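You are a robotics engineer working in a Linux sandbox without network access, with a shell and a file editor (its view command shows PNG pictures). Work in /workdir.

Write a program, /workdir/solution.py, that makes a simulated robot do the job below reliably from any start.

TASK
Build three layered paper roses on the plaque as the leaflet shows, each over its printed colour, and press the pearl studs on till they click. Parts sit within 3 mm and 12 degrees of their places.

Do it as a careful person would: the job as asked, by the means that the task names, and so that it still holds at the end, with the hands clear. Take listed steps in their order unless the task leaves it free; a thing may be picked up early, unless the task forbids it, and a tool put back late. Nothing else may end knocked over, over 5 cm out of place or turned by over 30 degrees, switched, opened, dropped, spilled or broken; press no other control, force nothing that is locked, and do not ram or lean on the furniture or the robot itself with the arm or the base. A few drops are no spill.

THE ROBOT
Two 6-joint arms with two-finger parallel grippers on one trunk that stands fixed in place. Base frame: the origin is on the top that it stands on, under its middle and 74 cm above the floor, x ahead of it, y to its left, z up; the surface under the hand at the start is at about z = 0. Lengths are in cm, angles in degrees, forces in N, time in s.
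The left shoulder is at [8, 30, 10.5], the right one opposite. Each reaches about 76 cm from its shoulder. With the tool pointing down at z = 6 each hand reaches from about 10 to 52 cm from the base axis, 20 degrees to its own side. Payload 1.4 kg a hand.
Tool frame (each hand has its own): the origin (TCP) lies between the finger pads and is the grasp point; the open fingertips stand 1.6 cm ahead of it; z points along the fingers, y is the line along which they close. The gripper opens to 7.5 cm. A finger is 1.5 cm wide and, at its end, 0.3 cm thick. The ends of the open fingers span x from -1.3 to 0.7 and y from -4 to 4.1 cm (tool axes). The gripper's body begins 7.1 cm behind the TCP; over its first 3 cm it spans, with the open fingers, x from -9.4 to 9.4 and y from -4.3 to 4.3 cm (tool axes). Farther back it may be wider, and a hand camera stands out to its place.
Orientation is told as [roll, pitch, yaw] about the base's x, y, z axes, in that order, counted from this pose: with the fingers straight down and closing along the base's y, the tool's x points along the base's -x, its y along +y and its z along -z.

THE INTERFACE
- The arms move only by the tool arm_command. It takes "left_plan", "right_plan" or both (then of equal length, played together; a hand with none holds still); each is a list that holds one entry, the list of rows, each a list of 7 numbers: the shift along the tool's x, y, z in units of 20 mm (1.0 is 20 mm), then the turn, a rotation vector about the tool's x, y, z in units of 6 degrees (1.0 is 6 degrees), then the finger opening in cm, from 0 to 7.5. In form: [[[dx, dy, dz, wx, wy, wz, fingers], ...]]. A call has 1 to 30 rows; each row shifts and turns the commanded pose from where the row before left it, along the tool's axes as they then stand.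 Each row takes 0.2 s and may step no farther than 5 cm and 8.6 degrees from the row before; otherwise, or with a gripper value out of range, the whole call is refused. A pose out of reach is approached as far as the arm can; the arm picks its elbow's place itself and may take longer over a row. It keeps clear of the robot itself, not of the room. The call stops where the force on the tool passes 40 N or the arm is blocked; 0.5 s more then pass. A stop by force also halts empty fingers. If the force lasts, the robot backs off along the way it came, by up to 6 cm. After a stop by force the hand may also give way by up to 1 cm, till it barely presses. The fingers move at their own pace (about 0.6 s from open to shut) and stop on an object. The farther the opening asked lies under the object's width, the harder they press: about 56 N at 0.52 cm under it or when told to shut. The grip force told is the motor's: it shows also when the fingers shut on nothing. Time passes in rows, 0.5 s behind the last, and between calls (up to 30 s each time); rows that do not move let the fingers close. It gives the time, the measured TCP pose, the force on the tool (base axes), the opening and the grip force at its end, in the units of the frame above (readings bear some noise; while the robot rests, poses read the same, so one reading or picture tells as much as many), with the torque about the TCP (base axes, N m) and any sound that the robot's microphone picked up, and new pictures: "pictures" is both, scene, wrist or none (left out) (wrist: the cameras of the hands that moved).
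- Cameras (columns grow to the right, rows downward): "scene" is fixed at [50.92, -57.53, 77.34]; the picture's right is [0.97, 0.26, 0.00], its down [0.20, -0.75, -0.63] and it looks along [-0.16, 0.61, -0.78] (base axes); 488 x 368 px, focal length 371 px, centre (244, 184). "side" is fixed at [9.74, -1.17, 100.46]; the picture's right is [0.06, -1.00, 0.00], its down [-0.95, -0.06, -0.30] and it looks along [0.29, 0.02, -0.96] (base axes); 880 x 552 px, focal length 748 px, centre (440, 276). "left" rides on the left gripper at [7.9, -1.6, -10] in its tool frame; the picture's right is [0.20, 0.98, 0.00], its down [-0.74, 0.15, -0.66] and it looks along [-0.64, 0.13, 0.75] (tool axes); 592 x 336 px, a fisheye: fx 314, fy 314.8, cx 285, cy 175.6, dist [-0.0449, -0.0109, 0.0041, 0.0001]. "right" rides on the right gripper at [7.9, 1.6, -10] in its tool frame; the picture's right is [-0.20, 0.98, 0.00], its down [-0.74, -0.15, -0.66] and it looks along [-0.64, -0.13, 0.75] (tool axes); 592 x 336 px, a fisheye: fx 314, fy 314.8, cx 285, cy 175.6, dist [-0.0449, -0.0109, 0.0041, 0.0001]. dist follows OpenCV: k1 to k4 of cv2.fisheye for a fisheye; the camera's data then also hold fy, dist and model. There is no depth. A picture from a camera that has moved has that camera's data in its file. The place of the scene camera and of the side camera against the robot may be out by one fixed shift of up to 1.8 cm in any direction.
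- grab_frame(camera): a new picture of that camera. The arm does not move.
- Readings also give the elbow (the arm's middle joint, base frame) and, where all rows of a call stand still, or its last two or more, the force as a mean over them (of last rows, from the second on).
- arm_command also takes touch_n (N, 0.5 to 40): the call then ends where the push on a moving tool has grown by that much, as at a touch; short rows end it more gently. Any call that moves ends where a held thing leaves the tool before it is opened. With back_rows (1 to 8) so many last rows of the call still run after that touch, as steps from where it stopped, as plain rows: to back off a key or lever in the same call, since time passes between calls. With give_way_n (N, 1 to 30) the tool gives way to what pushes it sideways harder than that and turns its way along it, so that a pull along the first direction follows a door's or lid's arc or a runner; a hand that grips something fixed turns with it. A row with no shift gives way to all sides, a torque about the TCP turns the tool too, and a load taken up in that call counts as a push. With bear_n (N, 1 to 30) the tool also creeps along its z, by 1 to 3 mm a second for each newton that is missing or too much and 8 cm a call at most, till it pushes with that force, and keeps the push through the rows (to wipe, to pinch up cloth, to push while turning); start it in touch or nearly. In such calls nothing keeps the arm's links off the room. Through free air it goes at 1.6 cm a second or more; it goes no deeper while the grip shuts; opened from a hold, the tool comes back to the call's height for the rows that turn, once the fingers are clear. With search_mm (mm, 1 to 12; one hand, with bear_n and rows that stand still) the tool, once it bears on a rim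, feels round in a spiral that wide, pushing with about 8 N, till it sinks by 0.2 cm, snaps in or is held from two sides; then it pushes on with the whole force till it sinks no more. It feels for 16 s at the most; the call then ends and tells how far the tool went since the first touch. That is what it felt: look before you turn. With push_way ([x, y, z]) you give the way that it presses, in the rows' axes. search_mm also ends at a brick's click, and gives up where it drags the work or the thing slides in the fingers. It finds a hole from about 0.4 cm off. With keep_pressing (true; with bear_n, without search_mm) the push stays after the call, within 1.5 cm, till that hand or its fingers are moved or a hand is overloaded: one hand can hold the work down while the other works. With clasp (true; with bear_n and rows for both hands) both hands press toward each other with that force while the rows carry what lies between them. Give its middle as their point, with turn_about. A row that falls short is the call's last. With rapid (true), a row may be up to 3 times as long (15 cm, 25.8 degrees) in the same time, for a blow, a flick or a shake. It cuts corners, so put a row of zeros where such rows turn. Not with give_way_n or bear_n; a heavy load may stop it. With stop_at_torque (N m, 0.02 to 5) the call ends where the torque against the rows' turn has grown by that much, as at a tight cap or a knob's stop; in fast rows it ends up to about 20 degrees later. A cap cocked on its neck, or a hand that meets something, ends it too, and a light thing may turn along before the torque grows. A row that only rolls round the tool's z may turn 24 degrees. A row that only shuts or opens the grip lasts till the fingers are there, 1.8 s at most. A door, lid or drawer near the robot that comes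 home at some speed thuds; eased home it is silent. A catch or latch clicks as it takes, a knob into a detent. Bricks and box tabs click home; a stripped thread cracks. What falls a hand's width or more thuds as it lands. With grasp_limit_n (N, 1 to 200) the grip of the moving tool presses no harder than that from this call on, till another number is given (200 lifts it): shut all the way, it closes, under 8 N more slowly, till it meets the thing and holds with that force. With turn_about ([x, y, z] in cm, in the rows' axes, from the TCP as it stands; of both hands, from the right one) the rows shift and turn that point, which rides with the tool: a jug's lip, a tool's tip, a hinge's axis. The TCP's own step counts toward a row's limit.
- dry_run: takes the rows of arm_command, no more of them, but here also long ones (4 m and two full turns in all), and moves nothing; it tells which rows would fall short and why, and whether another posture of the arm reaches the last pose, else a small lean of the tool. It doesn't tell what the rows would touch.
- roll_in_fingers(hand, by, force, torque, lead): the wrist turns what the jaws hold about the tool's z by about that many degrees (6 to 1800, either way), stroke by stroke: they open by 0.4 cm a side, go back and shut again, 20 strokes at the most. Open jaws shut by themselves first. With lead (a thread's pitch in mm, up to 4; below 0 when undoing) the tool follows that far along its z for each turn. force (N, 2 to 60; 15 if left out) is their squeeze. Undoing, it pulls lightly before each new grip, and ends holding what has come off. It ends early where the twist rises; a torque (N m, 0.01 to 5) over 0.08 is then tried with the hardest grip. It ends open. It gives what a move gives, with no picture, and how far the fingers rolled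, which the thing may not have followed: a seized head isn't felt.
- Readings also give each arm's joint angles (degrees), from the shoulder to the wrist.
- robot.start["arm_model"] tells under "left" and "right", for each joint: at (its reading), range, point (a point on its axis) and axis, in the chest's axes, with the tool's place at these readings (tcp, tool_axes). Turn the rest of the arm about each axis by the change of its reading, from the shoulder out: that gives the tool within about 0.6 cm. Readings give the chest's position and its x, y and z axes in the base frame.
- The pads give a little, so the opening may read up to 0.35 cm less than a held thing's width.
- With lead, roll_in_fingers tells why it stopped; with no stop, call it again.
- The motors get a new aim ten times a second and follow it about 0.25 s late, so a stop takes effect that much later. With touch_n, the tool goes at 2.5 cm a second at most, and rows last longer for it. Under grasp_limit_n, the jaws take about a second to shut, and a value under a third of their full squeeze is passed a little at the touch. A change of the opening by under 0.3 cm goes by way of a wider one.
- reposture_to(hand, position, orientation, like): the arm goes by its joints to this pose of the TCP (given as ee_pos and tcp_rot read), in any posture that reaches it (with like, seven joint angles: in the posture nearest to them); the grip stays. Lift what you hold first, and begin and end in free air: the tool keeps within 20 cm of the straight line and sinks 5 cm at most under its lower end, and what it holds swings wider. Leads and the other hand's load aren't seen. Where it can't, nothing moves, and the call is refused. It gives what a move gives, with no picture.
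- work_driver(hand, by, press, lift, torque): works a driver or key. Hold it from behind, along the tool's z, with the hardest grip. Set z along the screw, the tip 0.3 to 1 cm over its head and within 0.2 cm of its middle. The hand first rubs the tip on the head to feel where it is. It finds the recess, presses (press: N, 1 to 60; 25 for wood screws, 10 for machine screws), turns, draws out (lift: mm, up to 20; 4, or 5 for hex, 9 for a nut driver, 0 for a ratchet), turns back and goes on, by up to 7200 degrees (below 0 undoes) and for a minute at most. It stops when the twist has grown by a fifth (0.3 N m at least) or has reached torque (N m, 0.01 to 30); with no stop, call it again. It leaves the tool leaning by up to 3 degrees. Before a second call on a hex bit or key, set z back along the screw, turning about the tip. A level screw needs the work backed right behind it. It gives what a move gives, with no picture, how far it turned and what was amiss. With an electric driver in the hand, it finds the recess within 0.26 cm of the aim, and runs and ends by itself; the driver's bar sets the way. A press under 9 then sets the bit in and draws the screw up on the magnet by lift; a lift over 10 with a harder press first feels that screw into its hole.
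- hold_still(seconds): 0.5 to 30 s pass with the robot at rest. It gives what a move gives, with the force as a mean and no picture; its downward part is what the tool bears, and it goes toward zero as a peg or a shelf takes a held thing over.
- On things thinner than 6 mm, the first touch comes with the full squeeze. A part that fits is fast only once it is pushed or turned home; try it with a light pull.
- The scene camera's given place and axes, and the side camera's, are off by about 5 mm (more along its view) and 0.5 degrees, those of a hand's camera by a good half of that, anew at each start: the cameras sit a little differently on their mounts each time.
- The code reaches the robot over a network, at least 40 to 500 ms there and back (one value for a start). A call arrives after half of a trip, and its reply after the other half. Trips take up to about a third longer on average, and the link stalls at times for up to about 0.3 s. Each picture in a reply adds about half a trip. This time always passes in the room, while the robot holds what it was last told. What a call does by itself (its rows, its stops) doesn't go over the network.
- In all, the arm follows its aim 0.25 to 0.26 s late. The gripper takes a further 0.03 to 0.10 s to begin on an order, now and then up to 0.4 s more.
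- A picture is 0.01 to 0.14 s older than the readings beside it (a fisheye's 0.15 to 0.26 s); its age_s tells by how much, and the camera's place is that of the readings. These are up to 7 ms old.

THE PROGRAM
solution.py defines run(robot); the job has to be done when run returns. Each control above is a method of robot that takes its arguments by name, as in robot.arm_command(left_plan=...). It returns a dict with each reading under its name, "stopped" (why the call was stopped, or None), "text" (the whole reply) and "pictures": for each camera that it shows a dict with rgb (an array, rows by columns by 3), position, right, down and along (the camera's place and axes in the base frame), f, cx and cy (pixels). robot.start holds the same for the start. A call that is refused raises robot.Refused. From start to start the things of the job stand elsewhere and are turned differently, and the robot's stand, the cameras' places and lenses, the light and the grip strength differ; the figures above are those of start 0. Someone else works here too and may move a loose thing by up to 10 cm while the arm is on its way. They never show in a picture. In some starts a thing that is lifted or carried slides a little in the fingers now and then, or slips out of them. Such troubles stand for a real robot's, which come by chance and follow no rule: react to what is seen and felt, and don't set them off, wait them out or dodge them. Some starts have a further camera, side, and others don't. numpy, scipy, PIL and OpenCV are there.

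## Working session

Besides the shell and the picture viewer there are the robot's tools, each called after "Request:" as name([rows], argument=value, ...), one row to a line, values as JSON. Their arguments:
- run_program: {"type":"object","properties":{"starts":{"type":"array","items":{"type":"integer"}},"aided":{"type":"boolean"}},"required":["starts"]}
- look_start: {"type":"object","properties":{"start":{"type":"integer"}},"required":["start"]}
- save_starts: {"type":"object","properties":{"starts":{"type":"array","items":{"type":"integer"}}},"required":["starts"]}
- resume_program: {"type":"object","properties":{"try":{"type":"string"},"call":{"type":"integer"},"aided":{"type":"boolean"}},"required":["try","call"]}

Start 0 reads:
clock: 0.0
left_ee_pos: [39.99, 29.12, 11.63]
left_tcp_rot: [-1.3, -0.2, 0.5]
left_force: [0.2, -0.4, -0.1]
left_wrist_torque: [-0.01, -0.03, 0.02]
left_grip_width: 7.49
left_gripper_force: 0.1
left_joint angles: [0.7, 24.9, 0.0, 76.1, 78.7, 88.7, 1.2]
left_elbow: [19.11, 29.78, 34.51]
right_ee_pos: [40.02, -29.19, 12.25]
right_tcp_rot: [1.1, 0.2, -0.4]
right_force: [-0.6, 0.7, 0.0]
right_wrist_torque: [0.0, -0.02, -0.03]
right_grip_width: 7.49
right_gripper_force: 0.1
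right_joint angles: [0.7, 25.4, 0.0, 74.0, 80.8, 88.9, 1.0]
right_elbow: [19.29, -29.79, 34.3]
chest position: [0.01, -0.02, 10.5]
chest axes: [[1.0, 0.0, 0.0], [0.0, 1.0, 0.0], [0.0, 0.0, 1.0]]
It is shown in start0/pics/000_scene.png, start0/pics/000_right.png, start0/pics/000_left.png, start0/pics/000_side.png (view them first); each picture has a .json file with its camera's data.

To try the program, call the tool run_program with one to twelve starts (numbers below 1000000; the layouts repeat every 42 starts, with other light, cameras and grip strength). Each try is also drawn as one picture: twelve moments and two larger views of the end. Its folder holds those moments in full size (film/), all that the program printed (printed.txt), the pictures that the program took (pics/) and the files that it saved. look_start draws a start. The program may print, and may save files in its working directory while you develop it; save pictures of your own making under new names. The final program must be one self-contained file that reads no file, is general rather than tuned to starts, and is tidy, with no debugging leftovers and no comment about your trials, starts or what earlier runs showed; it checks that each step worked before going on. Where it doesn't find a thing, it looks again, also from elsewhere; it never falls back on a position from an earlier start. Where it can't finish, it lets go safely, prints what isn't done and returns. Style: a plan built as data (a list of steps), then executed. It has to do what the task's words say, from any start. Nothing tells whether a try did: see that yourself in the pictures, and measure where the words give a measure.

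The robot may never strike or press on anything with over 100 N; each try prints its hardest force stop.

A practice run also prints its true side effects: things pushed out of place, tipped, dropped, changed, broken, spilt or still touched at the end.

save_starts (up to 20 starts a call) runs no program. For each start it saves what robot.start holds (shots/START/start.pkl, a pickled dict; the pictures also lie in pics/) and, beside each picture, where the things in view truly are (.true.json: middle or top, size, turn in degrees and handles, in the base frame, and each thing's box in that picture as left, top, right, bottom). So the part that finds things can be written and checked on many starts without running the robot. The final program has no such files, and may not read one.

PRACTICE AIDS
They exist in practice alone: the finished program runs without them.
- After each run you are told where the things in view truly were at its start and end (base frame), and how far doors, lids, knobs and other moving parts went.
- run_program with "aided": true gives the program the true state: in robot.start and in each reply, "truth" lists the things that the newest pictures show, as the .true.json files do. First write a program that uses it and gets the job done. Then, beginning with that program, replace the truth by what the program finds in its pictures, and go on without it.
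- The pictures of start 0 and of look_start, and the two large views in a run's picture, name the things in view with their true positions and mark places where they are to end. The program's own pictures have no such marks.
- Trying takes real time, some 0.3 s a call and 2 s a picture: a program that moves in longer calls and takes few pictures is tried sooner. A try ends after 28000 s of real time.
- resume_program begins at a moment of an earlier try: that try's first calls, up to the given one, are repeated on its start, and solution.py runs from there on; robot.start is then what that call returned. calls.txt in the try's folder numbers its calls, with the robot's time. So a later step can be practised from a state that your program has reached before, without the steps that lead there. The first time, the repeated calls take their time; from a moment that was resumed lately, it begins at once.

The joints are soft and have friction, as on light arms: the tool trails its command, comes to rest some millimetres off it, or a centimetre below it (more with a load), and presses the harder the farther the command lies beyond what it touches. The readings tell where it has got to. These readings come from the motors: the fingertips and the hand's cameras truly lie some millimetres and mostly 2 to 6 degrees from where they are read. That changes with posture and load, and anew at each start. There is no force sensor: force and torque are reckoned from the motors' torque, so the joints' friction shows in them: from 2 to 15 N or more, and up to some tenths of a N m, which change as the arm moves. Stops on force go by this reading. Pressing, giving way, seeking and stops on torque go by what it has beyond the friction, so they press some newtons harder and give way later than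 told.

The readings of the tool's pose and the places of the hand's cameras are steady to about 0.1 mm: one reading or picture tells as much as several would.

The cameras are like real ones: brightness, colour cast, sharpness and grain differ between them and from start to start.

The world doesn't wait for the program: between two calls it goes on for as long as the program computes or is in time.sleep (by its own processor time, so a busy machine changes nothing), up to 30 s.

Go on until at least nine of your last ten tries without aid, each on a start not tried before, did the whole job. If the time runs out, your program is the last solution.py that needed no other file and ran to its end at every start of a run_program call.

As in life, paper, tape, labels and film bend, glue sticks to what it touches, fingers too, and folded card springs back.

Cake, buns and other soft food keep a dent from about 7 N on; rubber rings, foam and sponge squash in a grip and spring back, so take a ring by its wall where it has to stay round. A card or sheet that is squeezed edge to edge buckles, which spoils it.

```bash
cd /workdir && ls -laR . | head -50 && cat start0/pics/*.json
```

```text
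.:
total 16
drwxr-xr-x  4 agent agent 4096 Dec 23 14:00 .
drwxr-xr-x 22 root  root  4096 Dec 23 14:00 ..
drwxr-xr-x  2 agent agent 4096 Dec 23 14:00 pics
drwxr-xr-x  3 agent agent 4096 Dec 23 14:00 start0

./pics:
total 8
drwxr-xr-x 2 agent agent 4096 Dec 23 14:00 .
drwxr-xr-x 4 agent agent 4096 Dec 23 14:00 ..

./start0:
total 12
drwxr-xr-x 3 agent agent 4096 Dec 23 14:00 .
drwxr-xr-x 4 agent agent 4096 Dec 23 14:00 ..
drwxr-xr-x 2 agent agent 4096 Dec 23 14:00 pics

./start0/pics:
total 1472
drwxr-xr-x 2 agent agent   4096 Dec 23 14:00 .
drwxr-xr-x 3 agent agent   4096 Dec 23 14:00 ..
-rw-r--r-- 1 agent agent    271 Jan  1  1970 000_left.json
-rw-r--r-- 1 agent agent 266539 Jan  1  1970 000_left.png
-rw-r--r-- 1 agent agent    273 Jan  1  1970 000_right.json
-rw-r--r-- 1 agent agent 281503 Jan  1  1970 000_right.png
-rw-r--r-- 1 agent agent    195 Jan  1  1970 000_scene.json
-rw-r--r-- 1 agent agent 301838 Jan  1  1970 000_scene.png
-rw-r--r-- 1 agent agent    193 Jan  1  1970 000_side.json
-rw-r--r-- 1 agent agent 623221 Jan  1  1970 000_side.png
{"position": [32.23, 27.63, 21.63], "right": [-0.2118, 0.977, -0.0231], "down": [0.7335, 0.1746, 0.657], "along": [0.6459, 0.1223, -0.7536], "f": 314.0, "cx": 285.0, "cy": 175.6, "fy": 314.8, "dist": [-0.0449, -0.0109, 0.0041, 0.0001], "model": "fisheye", "age_s": 0.217}{"position": [32.18, -27.69, 22.31], "right": [0.2091, 0.9777, 0.0186], "down": [0.7387, -0.1703, 0.6521], "along": [0.6408, -0.1227, -0.7578], "f": 314.0, "cx": 285.0, "cy": 175.6, "fy": 314.8, "dist": [-0.0449, -0.0109, 0.0041, 0.0001], "model": "fisheye", "age_s": 0.18}{"position": [50.92, -57.53, 77.34], "right": [0.9664, 0.2572, 0.0], "down": [0.1999, -0.7511, -0.6292], "along": [-0.1618, 0.6081, -0.7772], "f": 370.6, "cx": 244.0, "cy": 184.0, "age_s": 0.025}{"position":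 [9.74, -1.17, 100.46], "right": [0.063, -0.998, 0.0], "down": [-0.9535, -0.0602, -0.2952], "along": [0.2946, 0.0186, -0.9554], "f": 748.5, "cx": 440.0, "cy": 276.0, "age_s": 0.017}
```

View /workdir/start0/pics/000_scene.png

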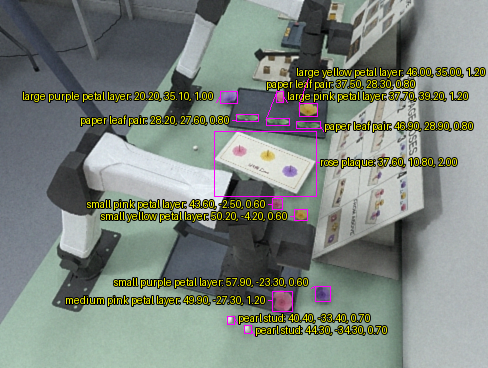

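View /workdir/start0/pics/000_side.png

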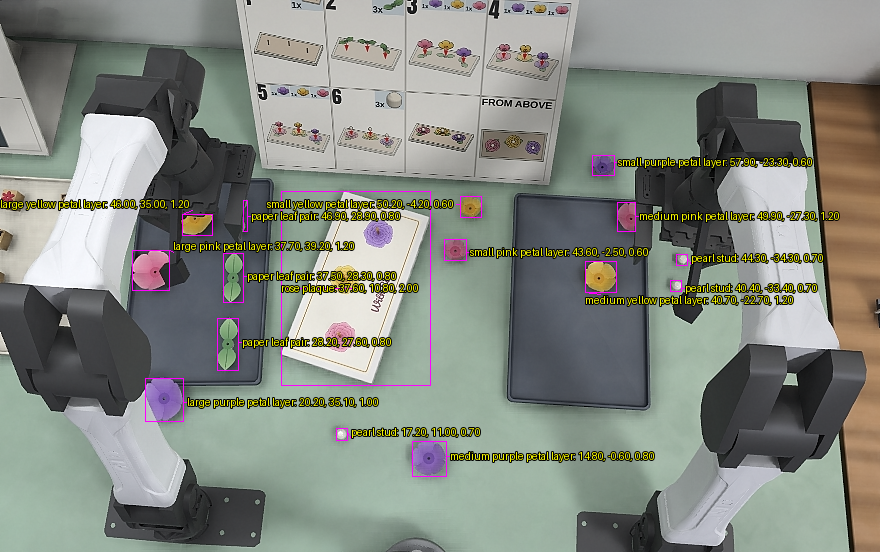

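View /workdir/start0/pics/000_left.png

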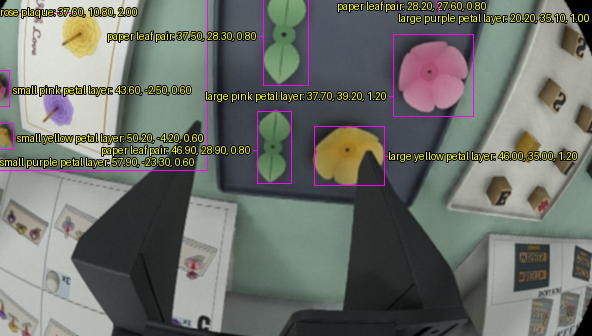

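View /workdir/start0/pics/000_right.png

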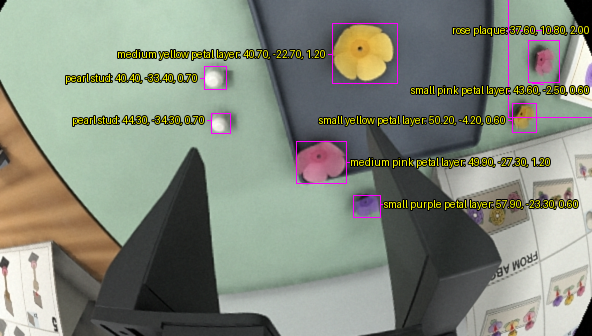

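Request:
save_starts(starts=[0,1,2,3,4,5,6,7,8,9,10,11,12,13,14,15,16,17,18,19])

```text
shots/0: start.pkl, pics/000_scene.true.json, pics/000_right.true.json, pics/000_left.true.json, pics/000_side.true.json
shots/1: start.pkl, pics/000_scene.true.json, pics/000_right.true.json, pics/000_left.true.json, pics/000_side.true.json
shots/2: start.pkl, pics/000_scene.true.json, pics/000_right.true.json, pics/000_left.true.json, pics/000_side.true.json
shots/3: start.pkl, pics/000_scene.true.json, pics/000_right.true.json, pics/000_left.true.json, pics/000_side.true.json
shots/4: start.pkl, pics/000_scene.true.json, pics/000_right.true.json, pics/000_left.true.json, pics/000_side.true.json
shots/5: start.pkl, pics/000_scene.true.json, pics/000_right.true.json, pics/000_left.true.json, pics/000_side.true.json
shots/6: start.pkl, pics/000_scene.true.json, pics/000_right.true.json, pics/000_left.true.json, pics/000_side.true.json
shots/7: start.pkl, pics/000_scene.true.json, pics/000_right.true.json, pics/000_left.true.json, pics/000_side.true.json
shots/8: start.pkl, pics/000_scene.true.json, pics/000_right.true.json, pics/000_left.true.json, pics/000_side.true.json
shots/9: start.pkl, pics/000_scene.true.json, pics/000_right.true.json, pics/000_left.true.json, pics/000_side.true.json
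shots/10: start.pkl, pics/000_scene.true.json, pics/000_right.true.json, pics/000_left.true.json, pics/000_side.true.json
shots/11: start.pkl, pics/000_scene.true.json, pics/000_right.true.json, pics/000_left.true.json, pics/000_side.true.json
shots/12: start.pkl, pics/000_scene.true.json, pics/000_right.true.json, pics/000_left.true.json, pics/000_side.true.json
shots/13: start.pkl, pics/000_scene.true.json, pics/000_right.true.json, pics/000_left.true.json, pics/000_side.true.json
shots/14: start.pkl, pics/000_scene.true.json, pics/000_right.true.json, pics/000_left.true.json, pics/000_side.true.json
shots/15: start.pkl, pics/000_scene.true.json, pics/000_right.true.json, pics/000_left.true.json, pics/000_side.true.json
shots/16: start.pkl, pics/000_scene.true.json, pics/000_right.true.json, pics/000_left.true.json, pics/000_side.true.json
shots/17: start.pkl, pics/000_scene.true.json, pics/000_right.true.json, pics/000_left.true.json, pics/000_side.true.json
shots/18: start.pkl, pics/000_scene.true.json, pics/000_right.true.json, pics/000_left.true.json, pics/000_side.true.json
shots/19: start.pkl, pics/000_scene.true.json, pics/000_right.true.json, pics/000_left.true.json, pics/000_side.true.json
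```

```bash
cd /workdir && ls -R shots | head -40; nproc; free -g; python3 -c "import cv2,numpy,scipy,sys;print(cv2.__version__,numpy.__version__,scipy.__version__,sys.version)"; pip list 2>/dev/null
```

```text
shots:
0
1
10
11
12
13
14
15
16
17
18
19
2
3
4
5
6
7
8
9

shots/0:
pics
start.pkl

shots/0/pics:
000_left.json
000_left.png
000_left.true.json
000_right.json
000_right.png
000_right.true.json
000_scene.json
000_scene.png
000_scene.true.json
000_side.json
000_side.png
000_side.true.json

2
               total        used        free      shared  buff/cache   available
Mem:               3           0           3           0           0           3
Swap:              0           0           0
4.12.0 2.3.5 1.16.1 3.13.15 (main, Aug  5 2026, 12:25:43) [GCC 15.3.0]
```

```bash
cd /workdir && cat shots/0/pics/000_side.true.json; echo; python3 -c "
import pickle
s=pickle.load(open('shots/0/start.pkl','rb'))
for k,v in s.items():
    if k=='pictures':
        for c,p in v.items(): print(c,{a:(b if a!='rgb' else b.shape) for a,b in p.items()})
    else: print(k,repr(v))
"
```

```text
{"time_s": 0.0, "things": [{"name": "rose plaque", "centre": [37.6, 10.8, 2.0], "size": [25.0, 13.0, 4.1], "yaw": -14.0, "tilt": 0, "foot_top_z": [0.0, 4.1], "box": [281, 191, 430, 385]}, {"name": "paper leaf pair", "centre": [28.2, 27.6, 0.8], "size": [7.2, 2.3, 0.8], "yaw": 4.0, "tilt": 0, "foot_top_z": [0.4, 1.2], "box": [217, 318, 238, 370]}, {"name": "large pink petal layer", "centre": [37.7, 39.2, 1.2], "size": [5.6, 5.6, 1.7], "yaw": -80.0, "tilt": 0, "foot_top_z": [0.4, 2.1], "box": [132, 250, 169, 290]}, {"name": "medium pink petal layer", "centre": [49.9, -27.3, 1.2], "size": [4.3, 4.3, 1.6], "yaw": -95.0, "tilt": 0, "foot_top_z": [0.4, 2.0], "box": [617, 202, 635, 231]}, {"name":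 "small pink petal layer", "centre": [43.6, -2.5, 0.6], "size": [3.1, 3.1, 1.3], "yaw": 124.0, "tilt": 0, "foot_top_z": [0.0, 1.3], "box": [444, 239, 466, 260]}, {"name": "paper leaf pair", "centre": [37.5, 28.3, 0.8], "size": [7.2, 2.3, 0.8], "yaw": 4.0, "tilt": 0, "foot_top_z": [0.4, 1.2], "box": [223, 253, 243, 302]}, {"name": "large yellow petal layer", "centre": [46.0, 35.0, 1.2], "size": [5.6, 5.6, 1.7], "yaw": 167.0, "tilt": 0, "foot_top_z": [0.4, 2.1], "box": [182, 214, 212, 235]}, {"name": "medium yellow petal layer", "centre": [40.7, -22.7, 1.2], "size": [4.3, 4.3, 1.6], "yaw": -125.0, "tilt": 0, "foot_top_z": [0.4, 2.0], "box": [585, 261, 616, 292]}, {"name": "small yellow petal layer", "centre": [50.2, -4.2, 0.6], "size": [3.1, 3.1, 1.3], "yaw": 95.0, "tilt": 0, "foot_top_z": [0.0, 1.3], "box": [460, 196, 481, 217]}, {"name": "paper leaf pair", "centre": [46.9, 28.9, 0.8], "size": [7.2, 2.3, 0.8], "yaw": 4.0, "tilt": 0, "foot_top_z": [0.4, 1.2], "box": [243, 200, 247, 231]}, {"name": "large purple petal layer", "centre": [20.2, 35.1, 1.0], "size": [5.6, 5.6, 1.7], "yaw": 148.0, "tilt": 12, "foot_top_z": [-0.7, 2.6], "box": [145, 378, 183, 421]}, {"name": "medium purple petal layer", "centre": [14.8, -0.6, 0.8], "size": [4.3, 4.3, 1.6], "yaw": -128.0, "tilt": 0, "foot_top_z": [0.0, 1.6], "box": [412, 441, 446, 476]}, {"name": "small purple petal layer", "centre": [57.9, -23.3, 0.6], "size": [3.1, 3.1, 1.3], "yaw": 126.0, "tilt": 0, "foot_top_z": [0.0, 1.3], "box": [592, 155, 614, 175]}, {"name": "pearl stud", "centre": [17.2, 11.0, 0.7], "size": [1.4, 1.4, 1.4], "yaw": 103.0, "tilt": 0, "foot_top_z": [0.0, 1.5], "box": [336, 428, 347, 440]}, {"name": "pearl stud", "centre": [40.4, -33.4, 0.7], "size": [1.4, 1.4, 1.4], "yaw": 51.0, "tilt": 0, "foot_top_z": [0.0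, 1.5], "box": [670, 280, 681, 291]}, {"name": "pearl stud", "centre": [44.3, -34.3, 0.7], "size": [1.4, 1.4, 1.4], "yaw": 125.0, "tilt": 0, "foot_top_z": [0.0, 1.5], "box": [676, 254, 687, 265]}]}
stopped None
text 'clock: 0.0\nleft_ee_pos: [39.99, 29.12, 11.63]\nleft_tcp_rot: [-1.3, -0.2, 0.5]\nleft_force: [0.2, -0.4, -0.1]\nleft_wrist_torque: [-0.01, -0.03, 0.02]\nleft_grip_width: 7.49\nleft_gripper_force: 0.1\nleft_joint angles: [0.7, 24.9, 0.0, 76.1, 78.7, 88.7, 1.2]\nleft_elbow: [19.11, 29.78, 34.51]\nright_ee_pos: [40.02, -29.19, 12.25]\nright_tcp_rot: [1.1, 0.2, -0.4]\nright_force: [-0.6, 0.7, 0.0]\nright_wrist_torque: [0.0, -0.02, -0.03]\nright_grip_width: 7.49\nright_gripper_force: 0.1\nright_joint angles: [0.7, 25.4, 0.0, 74.0, 80.8, 88.9, 1.0]\nright_elbow: [19.29, -29.79, 34.3]\nchest position: [0.01, -0.02, 10.5]\nchest axes: [[1.0, 0.0, 0.0], [0.0, 1.0, 0.0], [0.0, 0.0, 1.0]]'
clock 0.0
left_ee_pos [39.99, 29.12, 11.63]
left_tcp_rot [-1.3, -0.2, 0.5]
left_force [0.2, -0.4, -0.1]
left_wrist_torque [-0.01, -0.03, 0.02]
left_grip_width 7.49
left_gripper_force 0.1
left_joint angles [0.7, 24.9, 0.0, 76.1, 78.7, 88.7, 1.2]
left_elbow [19.11, 29.78, 34.51]
right_ee_pos [40.02, -29.19, 12.25]
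right_tcp_rot [1.1, 0.2, -0.4]
right_force [-0.6, 0.7, 0.0]
right_wrist_torque [0.0, -0.02, -0.03]
right_grip_width 7.49
right_gripper_force 0.1
right_joint angles [0.7, 25.4, 0.0, 74.0, 80.8, 88.9, 1.0]
right_elbow [19.29, -29.79, 34.3]
chest position [0.01, -0.02, 10.5]
chest axes [[1.0, 0.0, 0.0], [0.0, 1.0, 0.0], [0.0, 0.0, 1.0]]
scene {'position': array([ 50.92, -57.53,  77.34]), 'right': array([0.9664, 0.2572, 0.    ]), 'down': array([ 0.1999, -0.7511, -0.6292]), 'along': array([-0.1618,  0.6081, -0.7772]), 'f': 370.6, 'cx': 244.0, 'cy': 184.0, 'age_s': 0.025, 'rgb': (368, 488, 3)}
right {'position': array([ 32.18, -27.69,  22.31]), 'right': array([0.2091, 0.9777, 0.0186]), 'down': array([ 0.7387, -0.1703,  0.6521]), 'along': array([ 0.6408, -0.1227, -0.7578]), 'f': 314.0, 'cx': 285.0, 'cy': 175.6, 'fy': 314.8, 'dist': array([-0.0449, -0.0109,  0.0041,  0.0001]), 'model': 'fisheye', 'age_s': 0.18, 'rgb': (336, 592, 3)}
left {'position': array([32.23, 27.63, 21.63]), 'right': array([-0.2118,  0.977 , -0.0231]), 'down': array([0.7335, 0.1746, 0.657 ]), 'along': array([ 0.6459,  0.1223, -0.7536]), 'f': 314.0, 'cx': 285.0, 'cy': 175.6, 'fy': 314.8, 'dist': array([-0.0449, -0.0109,  0.0041,  0.0001]), 'model': 'fisheye', 'age_s': 0.217, 'rgb': (336, 592, 3)}
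side {'position': array([  9.74,  -1.17, 100.46]), 'right': array([ 0.063, -0.998,  0.   ]), 'down': array([-0.9535, -0.0602, -0.2952]), 'along': array([ 0.2946,  0.0186, -0.9554]), 'f': 748.5, 'cx': 440.0, 'cy': 276.0, 'age_s': 0.017, 'rgb': (552, 880, 3)}
arm_model {'left': {'at': [0.7, 24.85, 0.0, 76.14, 78.75, 88.72, 1.19], 'range': [[-148.0, 173.0], [-88.0, 118.0], [0.0, 0.0], [2.0, 175.0], [-88.0, 88.0], [2.0, 178.0], [-118.0, 118.0]], 'point': [[6.0, 30.0, -4.09], [8.0, 29.97, 0.0], [8.0, 29.97, 0.0], [19.09, 29.84, 23.96], [44.29, 29.53, 25.18], [48.27, 29.48, 17.8], [44.34, 29.45, 14.25]], 'axis': [[0.0, 0.0, -1.0], [0.0122, 0.9999, 0.0], [0.0, 0.0, 0.0], [0.0122, 0.9999, 0.0], [0.0122, 0.9999, 0.0], [0.9999, -0.0122, 0.0046], [-0.0043, 0.0224, 0.9997]], 'slides': [False, False, False, False, False, False, False], 'tcp': [39.99, 29.12, 1.13], 'tool_axes': [[-1.0, -0.0085, -0.0041], [-0.0084, 0.9997, -0.0225], [0.0043, -0.0224, -0.9997]]}, 'right': {'at': [0.66, 25.43, 0.0, 73.98, 80.76, 88.88, 1.05], 'range': [[-148.0, 173.0], [-88.0, 118.0], [0.0, 0.0], [2.0, 175.0], [-88.0, 88.0], [2.0, 178.0], [-118.0, 118.0]], 'point': [[6.0, -30.0, -4.09], [8.0, -29.97, 0.0], [8.0, -29.97, 0.0], [19.34, -29.84, 23.84], [44.49, -29.55, 25.76], [48.41, -29.51, 18.35], [44.45, -29.49, 14.83]], 'axis': [[0.0, 0.0, 1.0], [-0.0115, 0.9999, 0.0], [0.0, 0.0, 0.0], [-0.0115, 0.9999, 0.0], [-0.0115, 0.9999, 0.0], [-0.9999, -0.0115, 0.003], [-0.0032, 0.0196, -0.9998]], 'slides': [False, False, False, False, False, False, False], 'tcp': [40.01, -29.2, 1.75], 'tool_axes': [[-1.0, 0.0068, 0.0034], [0.0068, 0.9998, 0.0196], [-0.0032, 0.0196, -0.9998]]}}
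```

View /workdir/shots/0/pics/000_side.png

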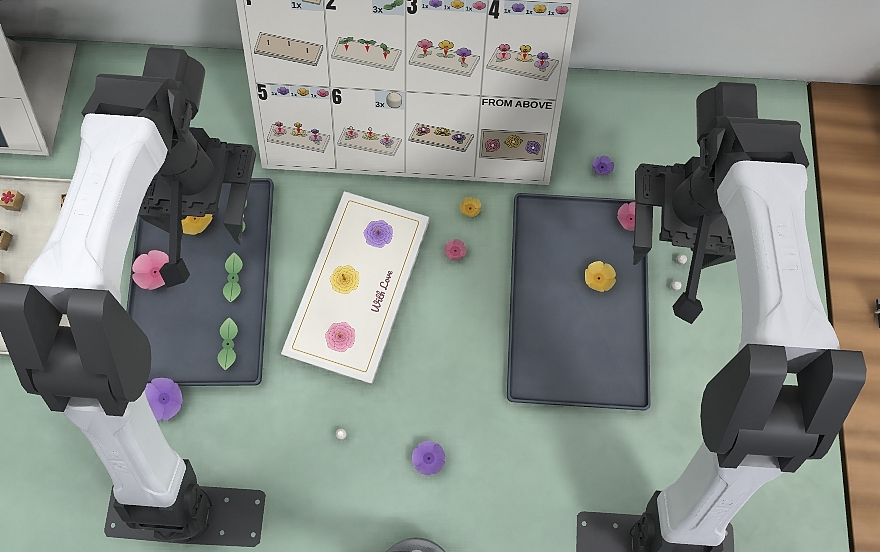

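Request:
save_starts(starts=[20,21,22,23,24,25,26,27,28,29,30,31,32,33,34,35,36,37,38,39])

```text
shots/20: start.pkl, pics/000_scene.true.json, pics/000_right.true.json, pics/000_left.true.json, pics/000_side.true.json
shots/21: start.pkl, pics/000_scene.true.json, pics/000_right.true.json, pics/000_left.true.json, pics/000_side.true.json
shots/22: start.pkl, pics/000_scene.true.json, pics/000_right.true.json, pics/000_left.true.json, pics/000_side.true.json
shots/23: start.pkl, pics/000_scene.true.json, pics/000_right.true.json, pics/000_left.true.json, pics/000_side.true.json
shots/24: start.pkl, pics/000_scene.true.json, pics/000_right.true.json, pics/000_left.true.json, pics/000_side.true.json
shots/25: start.pkl, pics/000_scene.true.json, pics/000_right.true.json, pics/000_left.true.json, pics/000_side.true.json
shots/26: start.pkl, pics/000_scene.true.json, pics/000_right.true.json, pics/000_left.true.json, pics/000_side.true.json
shots/27: start.pkl, pics/000_scene.true.json, pics/000_right.true.json, pics/000_left.true.json, pics/000_side.true.json
shots/28: start.pkl, pics/000_scene.true.json, pics/000_right.true.json, pics/000_left.true.json, pics/000_side.true.json
shots/29: start.pkl, pics/000_scene.true.json, pics/000_right.true.json, pics/000_left.true.json, pics/000_side.true.json
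shots/30: start.pkl, pics/000_scene.true.json, pics/000_right.true.json, pics/000_left.true.json, pics/000_side.true.json
shots/31: start.pkl, pics/000_scene.true.json, pics/000_right.true.json, pics/000_left.true.json, pics/000_side.true.json
shots/32: start.pkl, pics/000_scene.true.json, pics/000_right.true.json, pics/000_left.true.json, pics/000_side.true.json
shots/33: start.pkl, pics/000_scene.true.json, pics/000_right.true.json, pics/000_left.true.json, pics/000_side.true.json
shots/34: start.pkl, pics/000_scene.true.json, pics/000_right.true.json, pics/000_left.true.json, pics/000_side.true.json
shots/35: start.pkl, pics/000_scene.true.json, pics/000_right.true.json, pics/000_left.true.json, pics/000_side.true.json
shots/36: start.pkl, pics/000_scene.true.json, pics/000_right.true.json, pics/000_left.true.json, pics/000_side.true.json
shots/37: start.pkl, pics/000_scene.true.json, pics/000_right.true.json, pics/000_left.true.json, pics/000_side.true.json
shots/38: start.pkl, pics/000_scene.true.json, pics/000_right.true.json, pics/000_left.true.json, pics/000_side.true.json
shots/39: start.pkl, pics/000_scene.true.json, pics/000_right.true.json, pics/000_left.true.json, pics/000_side.true.json
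```

```bash
cd /workdir && mkdir -p tmp && cat > mont.py <<'E'
import cv2,sys,numpy as np
def mont(ims,cols,out,scale=1):
    ims=[cv2.resize(i,None,fx=scale,fy=scale,interpolation=cv2.INTER_AREA if scale<1 else cv2.INTER_CUBIC) for i in ims]
    h=max(i.shape[0] for i in ims);w=max(i.shape[1] for i in ims)
    rows=(len(ims)+cols-1)//cols
    M=np.zeros((rows*h,cols*w,3),np.uint8)
    for k,i in enumerate(ims):
        M[k//cols*h:k//cols*h+i.shape[0],k%cols*w:k%cols*w+i.shape[1]]=i
    cv2.imwrite(out,M)
E
python3 -c "
from mont import *
for a in range(0,12,6):
    mont([cv2.imread(f'shots/{i}/pics/000_side.png') for i in range(a+1,a+7)],2,f'tmp/side{a}.png',1)
im=cv2.imread('shots/0/pics/000_side.png')
cv2.imwrite('tmp/leaf.png',cv2.resize(im[0:190,230:590],None,fx=4,fy=4,interpolation=cv2.INTER_CUBIC))
"
```

```text
(no output)
```

View /workdir/tmp/side0.png

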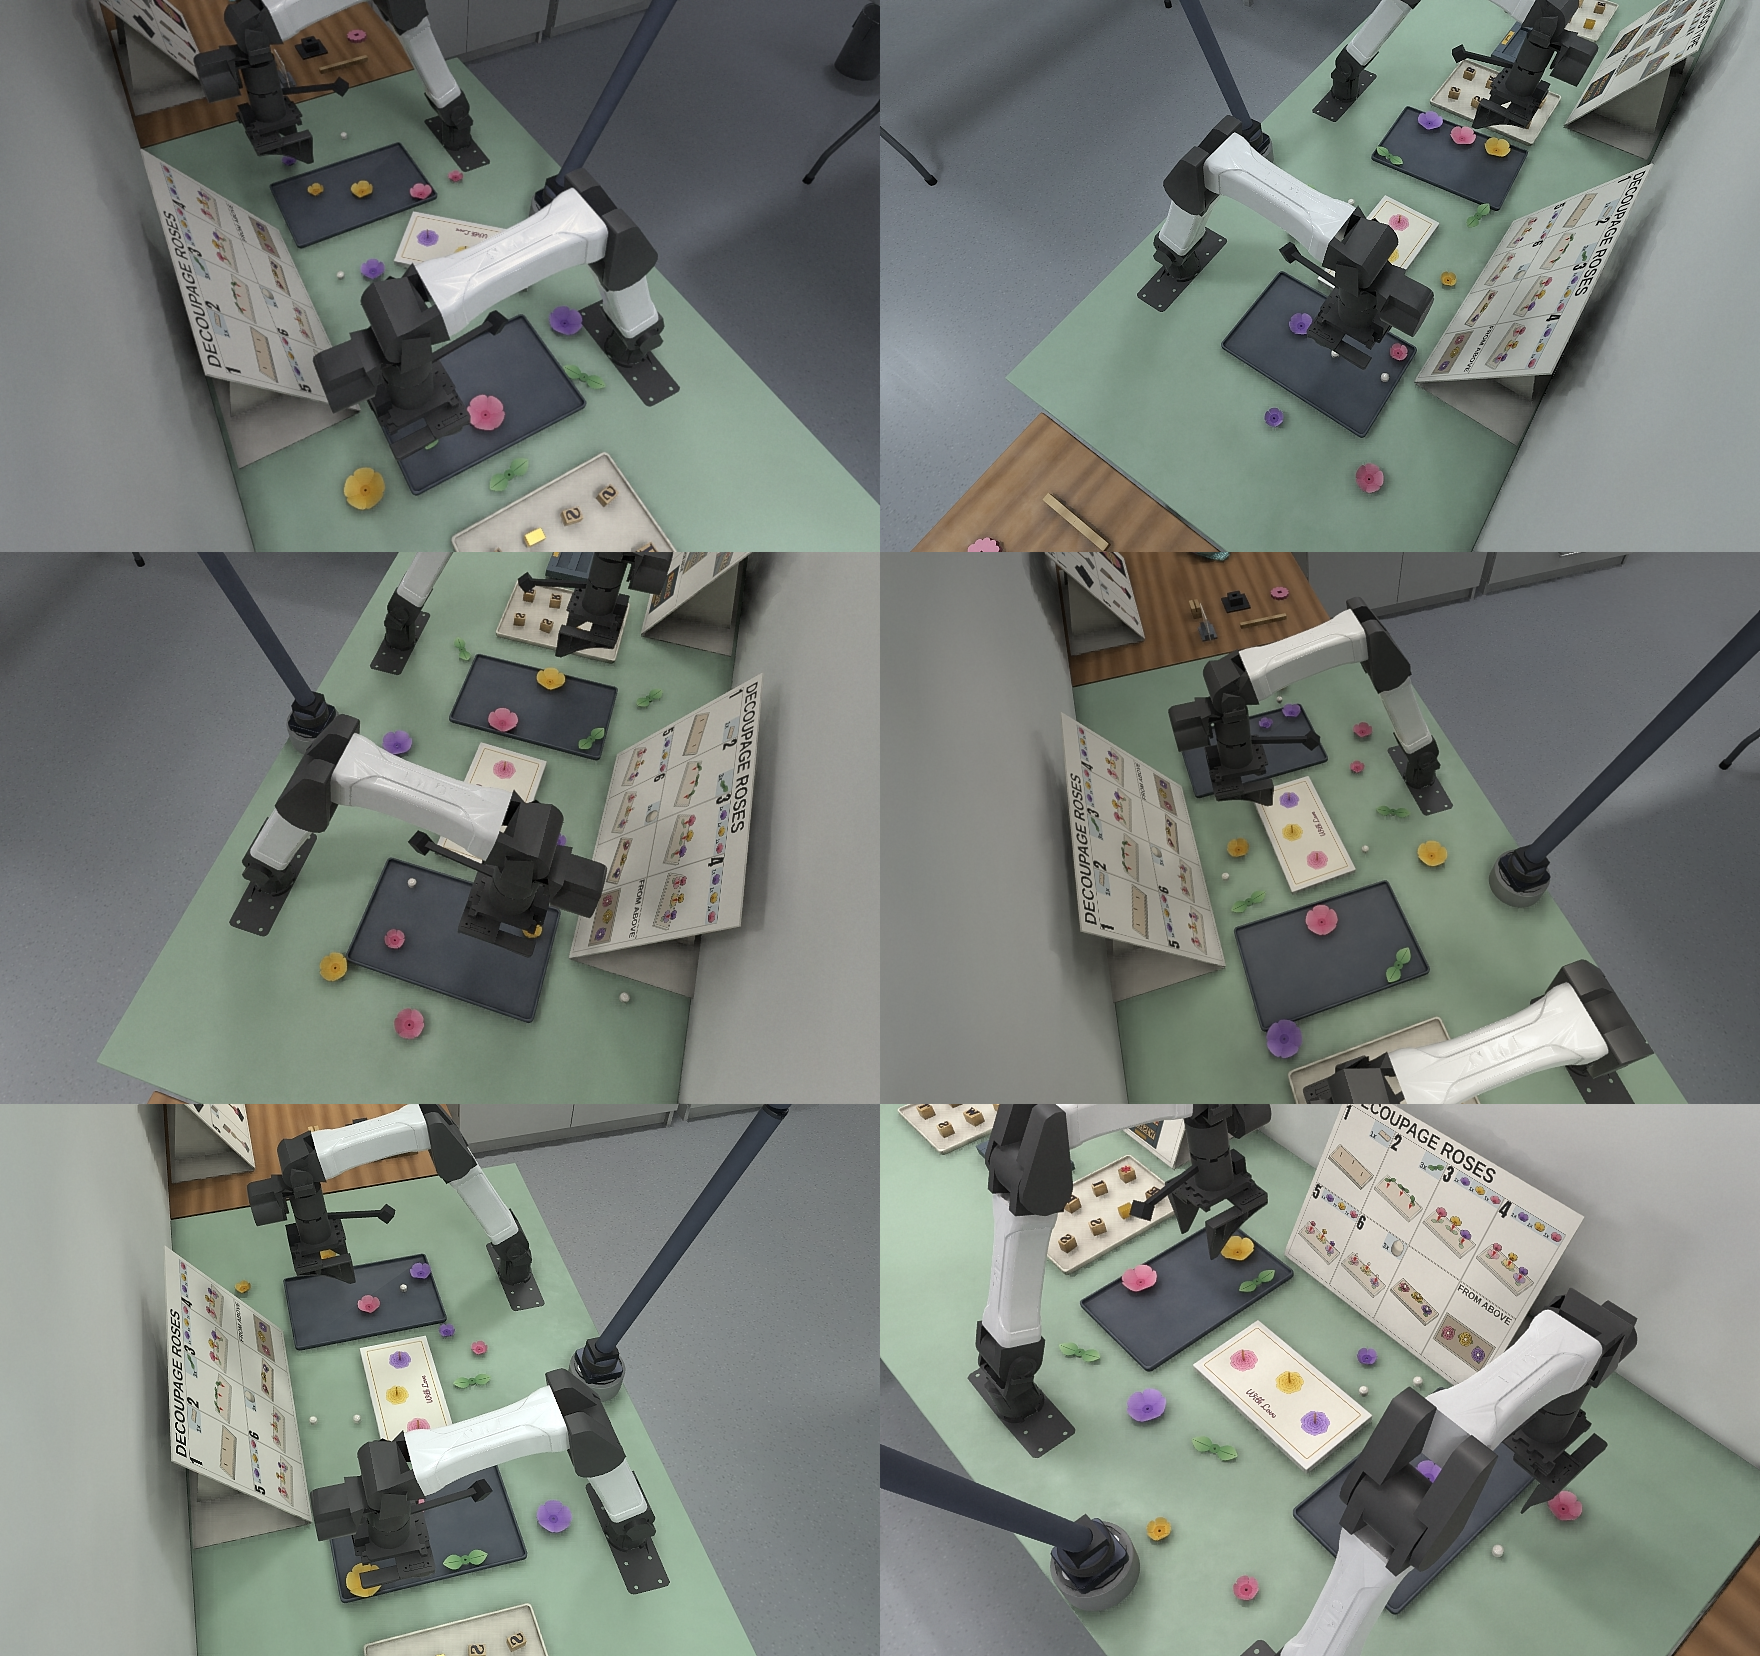

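View /workdir/tmp/leaf.png

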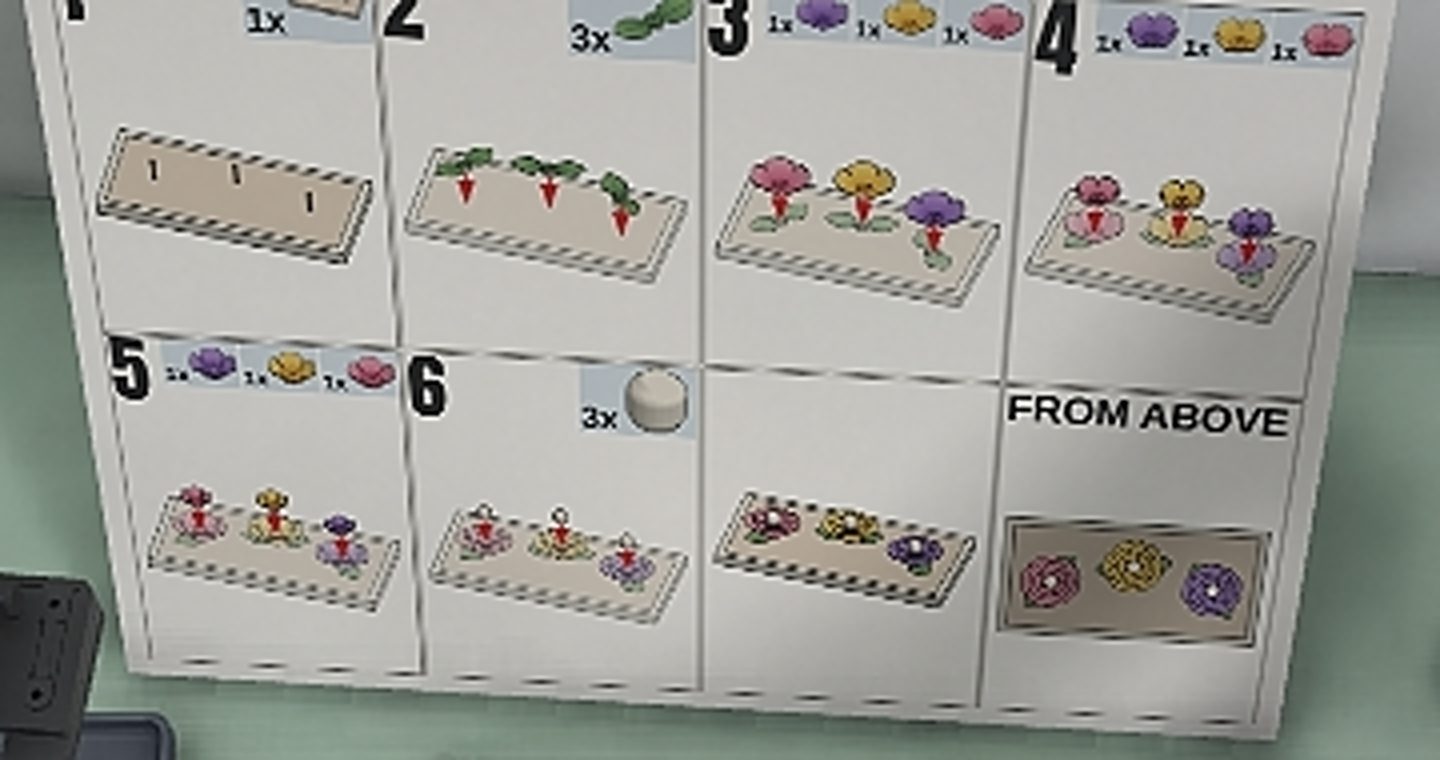

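Request:
look_start(start=1)

```text
clock: 0.0
left_ee_pos: [39.86, 29.21, 11.72]
left_tcp_rot: [-1.0, 0.1, 0.5]
left_force: [0.3, -1.0, 0.2]
left_wrist_torque: [0.0, -0.04, 0.01]
left_grip_width: 7.49
left_gripper_force: 0.0
left_joint angles: [0.7, 24.8, 0.0, 76.0, 79.2, 89.0, 1.1]
left_elbow: [19.09, 29.79, 34.51]
right_ee_pos: [40.01, -29.22, 12.43]
right_tcp_rot: [1.2, -0.1, -0.5]
right_force: [0.2, 0.4, -0.4]
right_wrist_torque: [0.03, 0.0, 0.01]
right_grip_width: 7.49
right_gripper_force: 0.0
right_joint angles: [0.6, 25.2, 0.0, 73.9, 80.9, 88.8, 1.1]
right_elbow: [19.21, -29.89, 34.41]
chest position: [0.0, -0.0, 10.5]
chest axes: [[1.0, 0.0, 0.0], [0.0, 1.0, 0.0], [0.0, 0.0, 1.0]]
pictures: runs/003_start1/pics/000_scene.png, runs/003_start1/pics/000_right.png, runs/003_start1/pics/000_left.png, runs/003_start1/pics/000_side.png
```

View /workdir/runs/003_start1/pics/000_side.png

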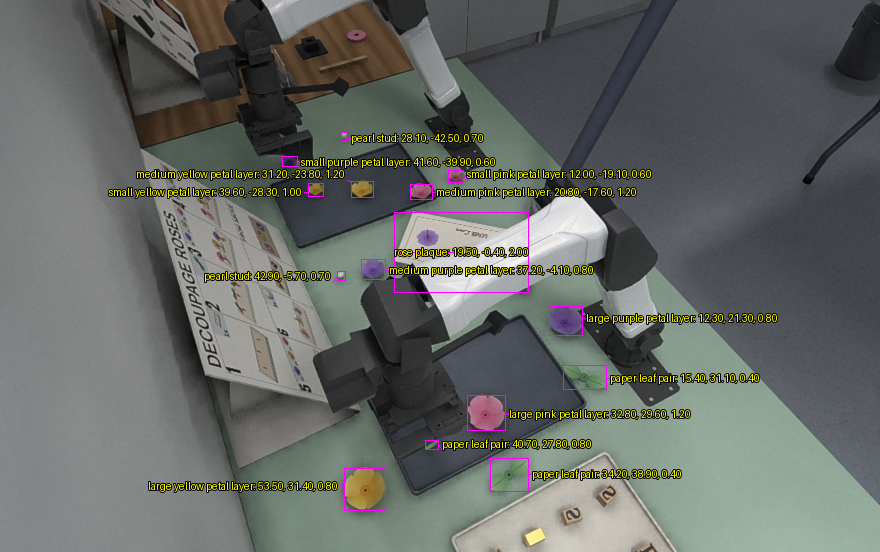

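```bash
cd /workdir && ls -R runs | head -30; cat > truth.py <<'E'
import json,glob
def things(i):
    T={}
    for f in glob.glob(f'shots/{i}/pics/*.true.json'):
        for t in json.load(open(f))['things']:
            T[(t['name'],tuple(t.get('centre',t.get('top',[]))))]=t
    return list(T.values())
E
python3 -c "
from truth import *
import collections,numpy as np
D=collections.defaultdict(list)
for i in range(40):
    T=things(i)
    p=[t for t in T if 'plaque' in t['name']]
    print(i,len(T),[(q['centre'],q['yaw'],q['size']) for q in p],[(t['name'][:12],t['tilt']) for t in T if t['tilt']>0], json.load(open(f'shots/{i}/pics/000_scene.json'))['position'])
    for t in T: D[t['name']].append(t['centre']+t['size'])
for k,v in D.items():
    v=np.array(v);print(k,len(v),v.min(0),v.max(0))
"
```

```text
runs:
003_start1

runs/003_start1:
pics

runs/003_start1/pics:
000_left.json
000_left.png
000_right.json
000_right.png
000_scene.json
000_scene.png
000_side.json
000_side.png
0 16 [([37.6, 10.8, 2.0], -14.0, [25.0, 13.0, 4.1])] [('large purple', 12)] [50.92, -57.53, 77.34]
1 16 [([19.5, -0.4, 2.0], -42.0, [25.0, 13.0, 4.1])] [('medium pink ', 3)] [-32.4, 66.49, 106.45]
2 16 [([36.7, -6.2, 2.0], -91.0, [25.0, 13.0, 4.1])] [('paper leaf p', 9), ('paper leaf p', 3)] [-8.4, 50.08, 90.68]
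3 16 [([36.7, -4.9, 2.0], -92.0, [25.0, 13.0, 4.1])] [('large pink p', 1), ('medium yello', 10)] [-1.23, 61.85, 118.57]
4 16 [([34.8, -24.4, 2.0], -87.0, [25.0, 13.0, 4.1])] [('large purple', 11)] [-16.97, 28.47, 91.21]
5 16 [([34.6, -4.7, 2.0], -90.0, [25.0, 13.0, 4.1])] [('large yellow', 5), ('medium purpl', 2)] [-34.78, 94.77, 133.65]
6 16 [([34.8, 4.9, 2.0], -90.0, [25.0, 13.0, 4.1])] [] [-19.17, 68.21, 118.52]
7 16 [([31.3, 14.3, 2.0], 10.0, [25.0, 13.0, 4.1])] [] [-27.31, -48.4, 65.65]
8 16 [([36.7, 6.0, 2.0], -87.0, [25.0, 13.0, 4.1])] [('large purple', 5)] [-23.77, -84.25, 149.85]
9 16 [([31.8, 15.5, 2.0], -114.0, [25.0, 13.0, 4.1])] [] [-7.6, -35.19, 92.42]
10 16 [([23.3, -4.4, 2.0], 145.0, [25.0, 13.0, 4.1])] [('medium pink ', 13)] [-8.72, -60.22, 87.36]
11 16 [([33.2, -2.4, 2.0], -179.0, [25.0, 13.0, 4.1])] [('medium pink ', 6), ('large purple', 10)] [-36.38, 94.3, 134.79]
12 16 [([25.7, 15.5, 2.0], -92.0, [25.0, 13.0, 4.1])] [('large purple', 11)] [-16.67, 109.05, 92.88]
13 16 [([35.4, -15.0, 2.0], -88.0, [25.0, 13.0, 4.1])] [('paper leaf p', 10), ('pearl stud', 3)] [-43.7, 94.04, 121.92]
14 16 [([35.8, -14.5, 2.0], -90.0, [25.0, 13.0, 4.1])] [('small purple', 9)] [12.67, 35.2, 92.66]
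15 16 [([35.8, -9.5, 2.0], -90.0, [25.0, 13.0, 4.1])] [] [-29.34, 85.93, 150.26]
16 16 [([36.8, 1.6, 2.0], 34.0, [25.0, 13.0, 4.1])] [('paper leaf p', 4), ('medium purpl', 5), ('small purple', 8)] [-6.02, 70.41, 114.14]
17 16 [([35.8, 5.5, 2.0], -90.0, [25.0, 13.0, 4.1])] [] [-21.83, -59.71, 63.22]
18 16 [([35.8, 15.5, 2.0], -90.0, [25.0, 13.0, 4.1])] [('large yellow', 11)] [-101.36, -107.29, 145.52]
19 16 [([35.5, 24.7, 2.0], -90.0, [25.0, 13.0, 4.1])] [('medium pink ', 12)] [-11.11, -40.06, 80.68]
20 16 [([30.8, -9.5, 2.0], -90.0, [25.0, 13.0, 4.1])] [('pearl stud', 8)] [38.84, 9.87, 108.61]
21 16 [([19.7, 5.3, 2.0], 93.0, [25.0, 13.0, 4.1])] [] [-1.13, -46.23, 89.07]
22 16 [([35.8, -4.5, 2.0], -90.0, [25.0, 13.0, 4.1])] [('large yellow', 3), ('large purple', 5)] [5.52, 49.91, 88.22]
23 16 [([31.2, 6.4, 2.0], -91.0, [25.0, 13.0, 4.1])] [('small pink p', 4), ('medium yello', 11)] [-54.78, -102.03, 121.55]
24 16 [([30.8, -11.0, 2.0], 179.0, [25.0, 13.0, 4.1])] [] [13.99, 48.41, 84.68]
25 16 [([35.2, -13.4, 2.0], -91.0, [25.0, 13.0, 4.1])] [('large yellow', 3)] [-24.85, -13.45, 137.26]
26 16 [([36.7, -6.0, 2.0], -90.0, [25.0, 13.0, 4.1])] [('large yellow', 13), ('medium yello', 2)] [-11.35, -42.5, 85.42]
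27 16 [([35.8, 5.5, 2.0], -90.0, [25.0, 13.0, 4.1])] [('paper leaf p', 3), ('small yellow', 2)] [-24.9, 65.3, 71.28]
28 16 [([35.9, -13.1, 2.0], -94.0, [25.0, 13.0, 4.1])] [('large yellow', 9), ('small yellow', 7)] [4.46, 30.94, 92.22]
29 16 [([34.4, 0.0, 2.0], -92.0, [25.0, 13.0, 4.1])] [('medium purpl', 10)] [-21.45, 71.52, 96.71]
30 16 [([35.2, 3.5, 2.0], -180.0, [25.0, 13.0, 4.1])] [('large pink p', 2), ('small yellow', 6), ('large purple', 3), ('pearl stud', 151)] [-26.52, -67.36, 108.61]
31 16 [([33.4, 5.9, 2.0], -94.0, [25.0, 13.0, 4.1])] [('paper leaf p', 4), ('large yellow', 12), ('medium yello', 2)] [-28.75, -50.43, 122.26]
32 16 [([39.3, -28.8, 2.0], 4.0, [25.0, 13.0, 4.1])] [('medium yello', 11)] [-21.42, 47.13, 125.08]
33 16 [([25.2, 5.4, 2.0], 122.0, [25.0, 13.0, 4.1])] [('large yellow', 12), ('pearl stud', 5), ('pearl stud', 9)] [60.97, 51.37, 91.32]
34 16 [([27.9, -19.2, 2.0], -170.0, [25.0, 13.0, 4.1])] [('medium pink ', 13), ('medium purpl', 10)] [-39.48, 58.61, 102.28]
35 16 [([31.3, 25.6, 2.0], -53.0, [25.0, 13.0, 4.1])] [('small yellow', 7)] [-39.43, -113.78, 111.84]
36 16 [([29.4, 5.6, 2.0], -25.0, [25.0, 13.0, 4.1])] [('large pink p', 4), ('small yellow', 3), ('large purple', 6)] [8.64, 55.39, 85.06]
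37 16 [([35.8, -4.5, 2.0], -90.0, [25.0, 13.0, 4.1])] [('small pink p', 1)] [-35.76, 92.09, 144.01]
38 16 [([34.4, -4.6, 2.0], -87.0, [25.0, 13.0, 4.1])] [] [-37.12, 82.56, 135.34]
39 16 [([36.0, 8.7, 2.0], -91.0, [25.0, 13.0, 4.1])] [('small pink p', 9), ('large purple', 11)] [-3.65, 37.43, 135.29]
rose plaque 40 [ 19.5 -28.8   2.   25.   13.    4.1] [39.3 25.6  2.  25.  13.   4.1]
paper leaf pair 120 [  3.1 -23.    0.4   7.2   2.3   0.8] [63.2 56.2  0.8  7.2  2.3  0.8]
large pink petal layer 40 [  9.6 -20.6   0.8   5.6   5.6   1.7] [62.3 54.6  1.3  5.6  5.6  1.7]
medium pink petal layer 40 [ 10.2 -55.3   0.8   4.3   4.3   1.6] [62.8  5.   1.2  4.3  4.3  1.6]
small pink petal layer 39 [  9.4 -63.2   0.6   3.1   3.1   1.3] [50.6 24.7  1.1  3.1  3.1  1.3]
large yellow petal layer 40 [ 12.4 -10.7   0.8   5.6   5.6   1.7] [62.1 57.8  1.3  5.6  5.6  1.7]
medium yellow petal layer 40 [  6.4 -61.1   0.8   4.3   4.3   1.6] [55.7 17.1  1.2  4.3  4.3  1.6]
small yellow petal layer 40 [  8.8 -67.2   0.6   3.1   3.1   1.3] [60.9 33.4  1.1  3.1  3.1  1.3]
large purple petal layer 40 [  7.7 -10.4   0.8   5.6   5.6   1.7] [57.8 53.   1.3  5.6  5.6  1.7]
medium purple petal layer 40 [  7.6 -65.2   0.8   4.3   4.3   1.6] [58.2  8.   1.2  4.3  4.3  1.6]
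small purple petal layer 40 [  8.5 -65.5   0.6   3.1   3.1   1.3] [61.4 15.8  1.   3.1  3.1  1.3]
pearl stud 118 [  5.8 -66.6   0.7   1.4   1.4   1.4] [65.  27.4  1.2  1.4  1.4  1.4]
brass wedge 1 [40.8 37.8  1.5  1.4  2.4  2.1] [40.8 37.8  1.5  1.4  2.4  2.1]
letter e block 1 [41.8 37.8  1.6  1.8  2.4  2.3] [41.8 37.8  1.6  1.8  2.4  2.3]
grey petal tray 1 [ 37.8 -30.    0.6  19.   30.    1.2] [ 37.8 -30.    0.6  19.   30.    1.2]
```

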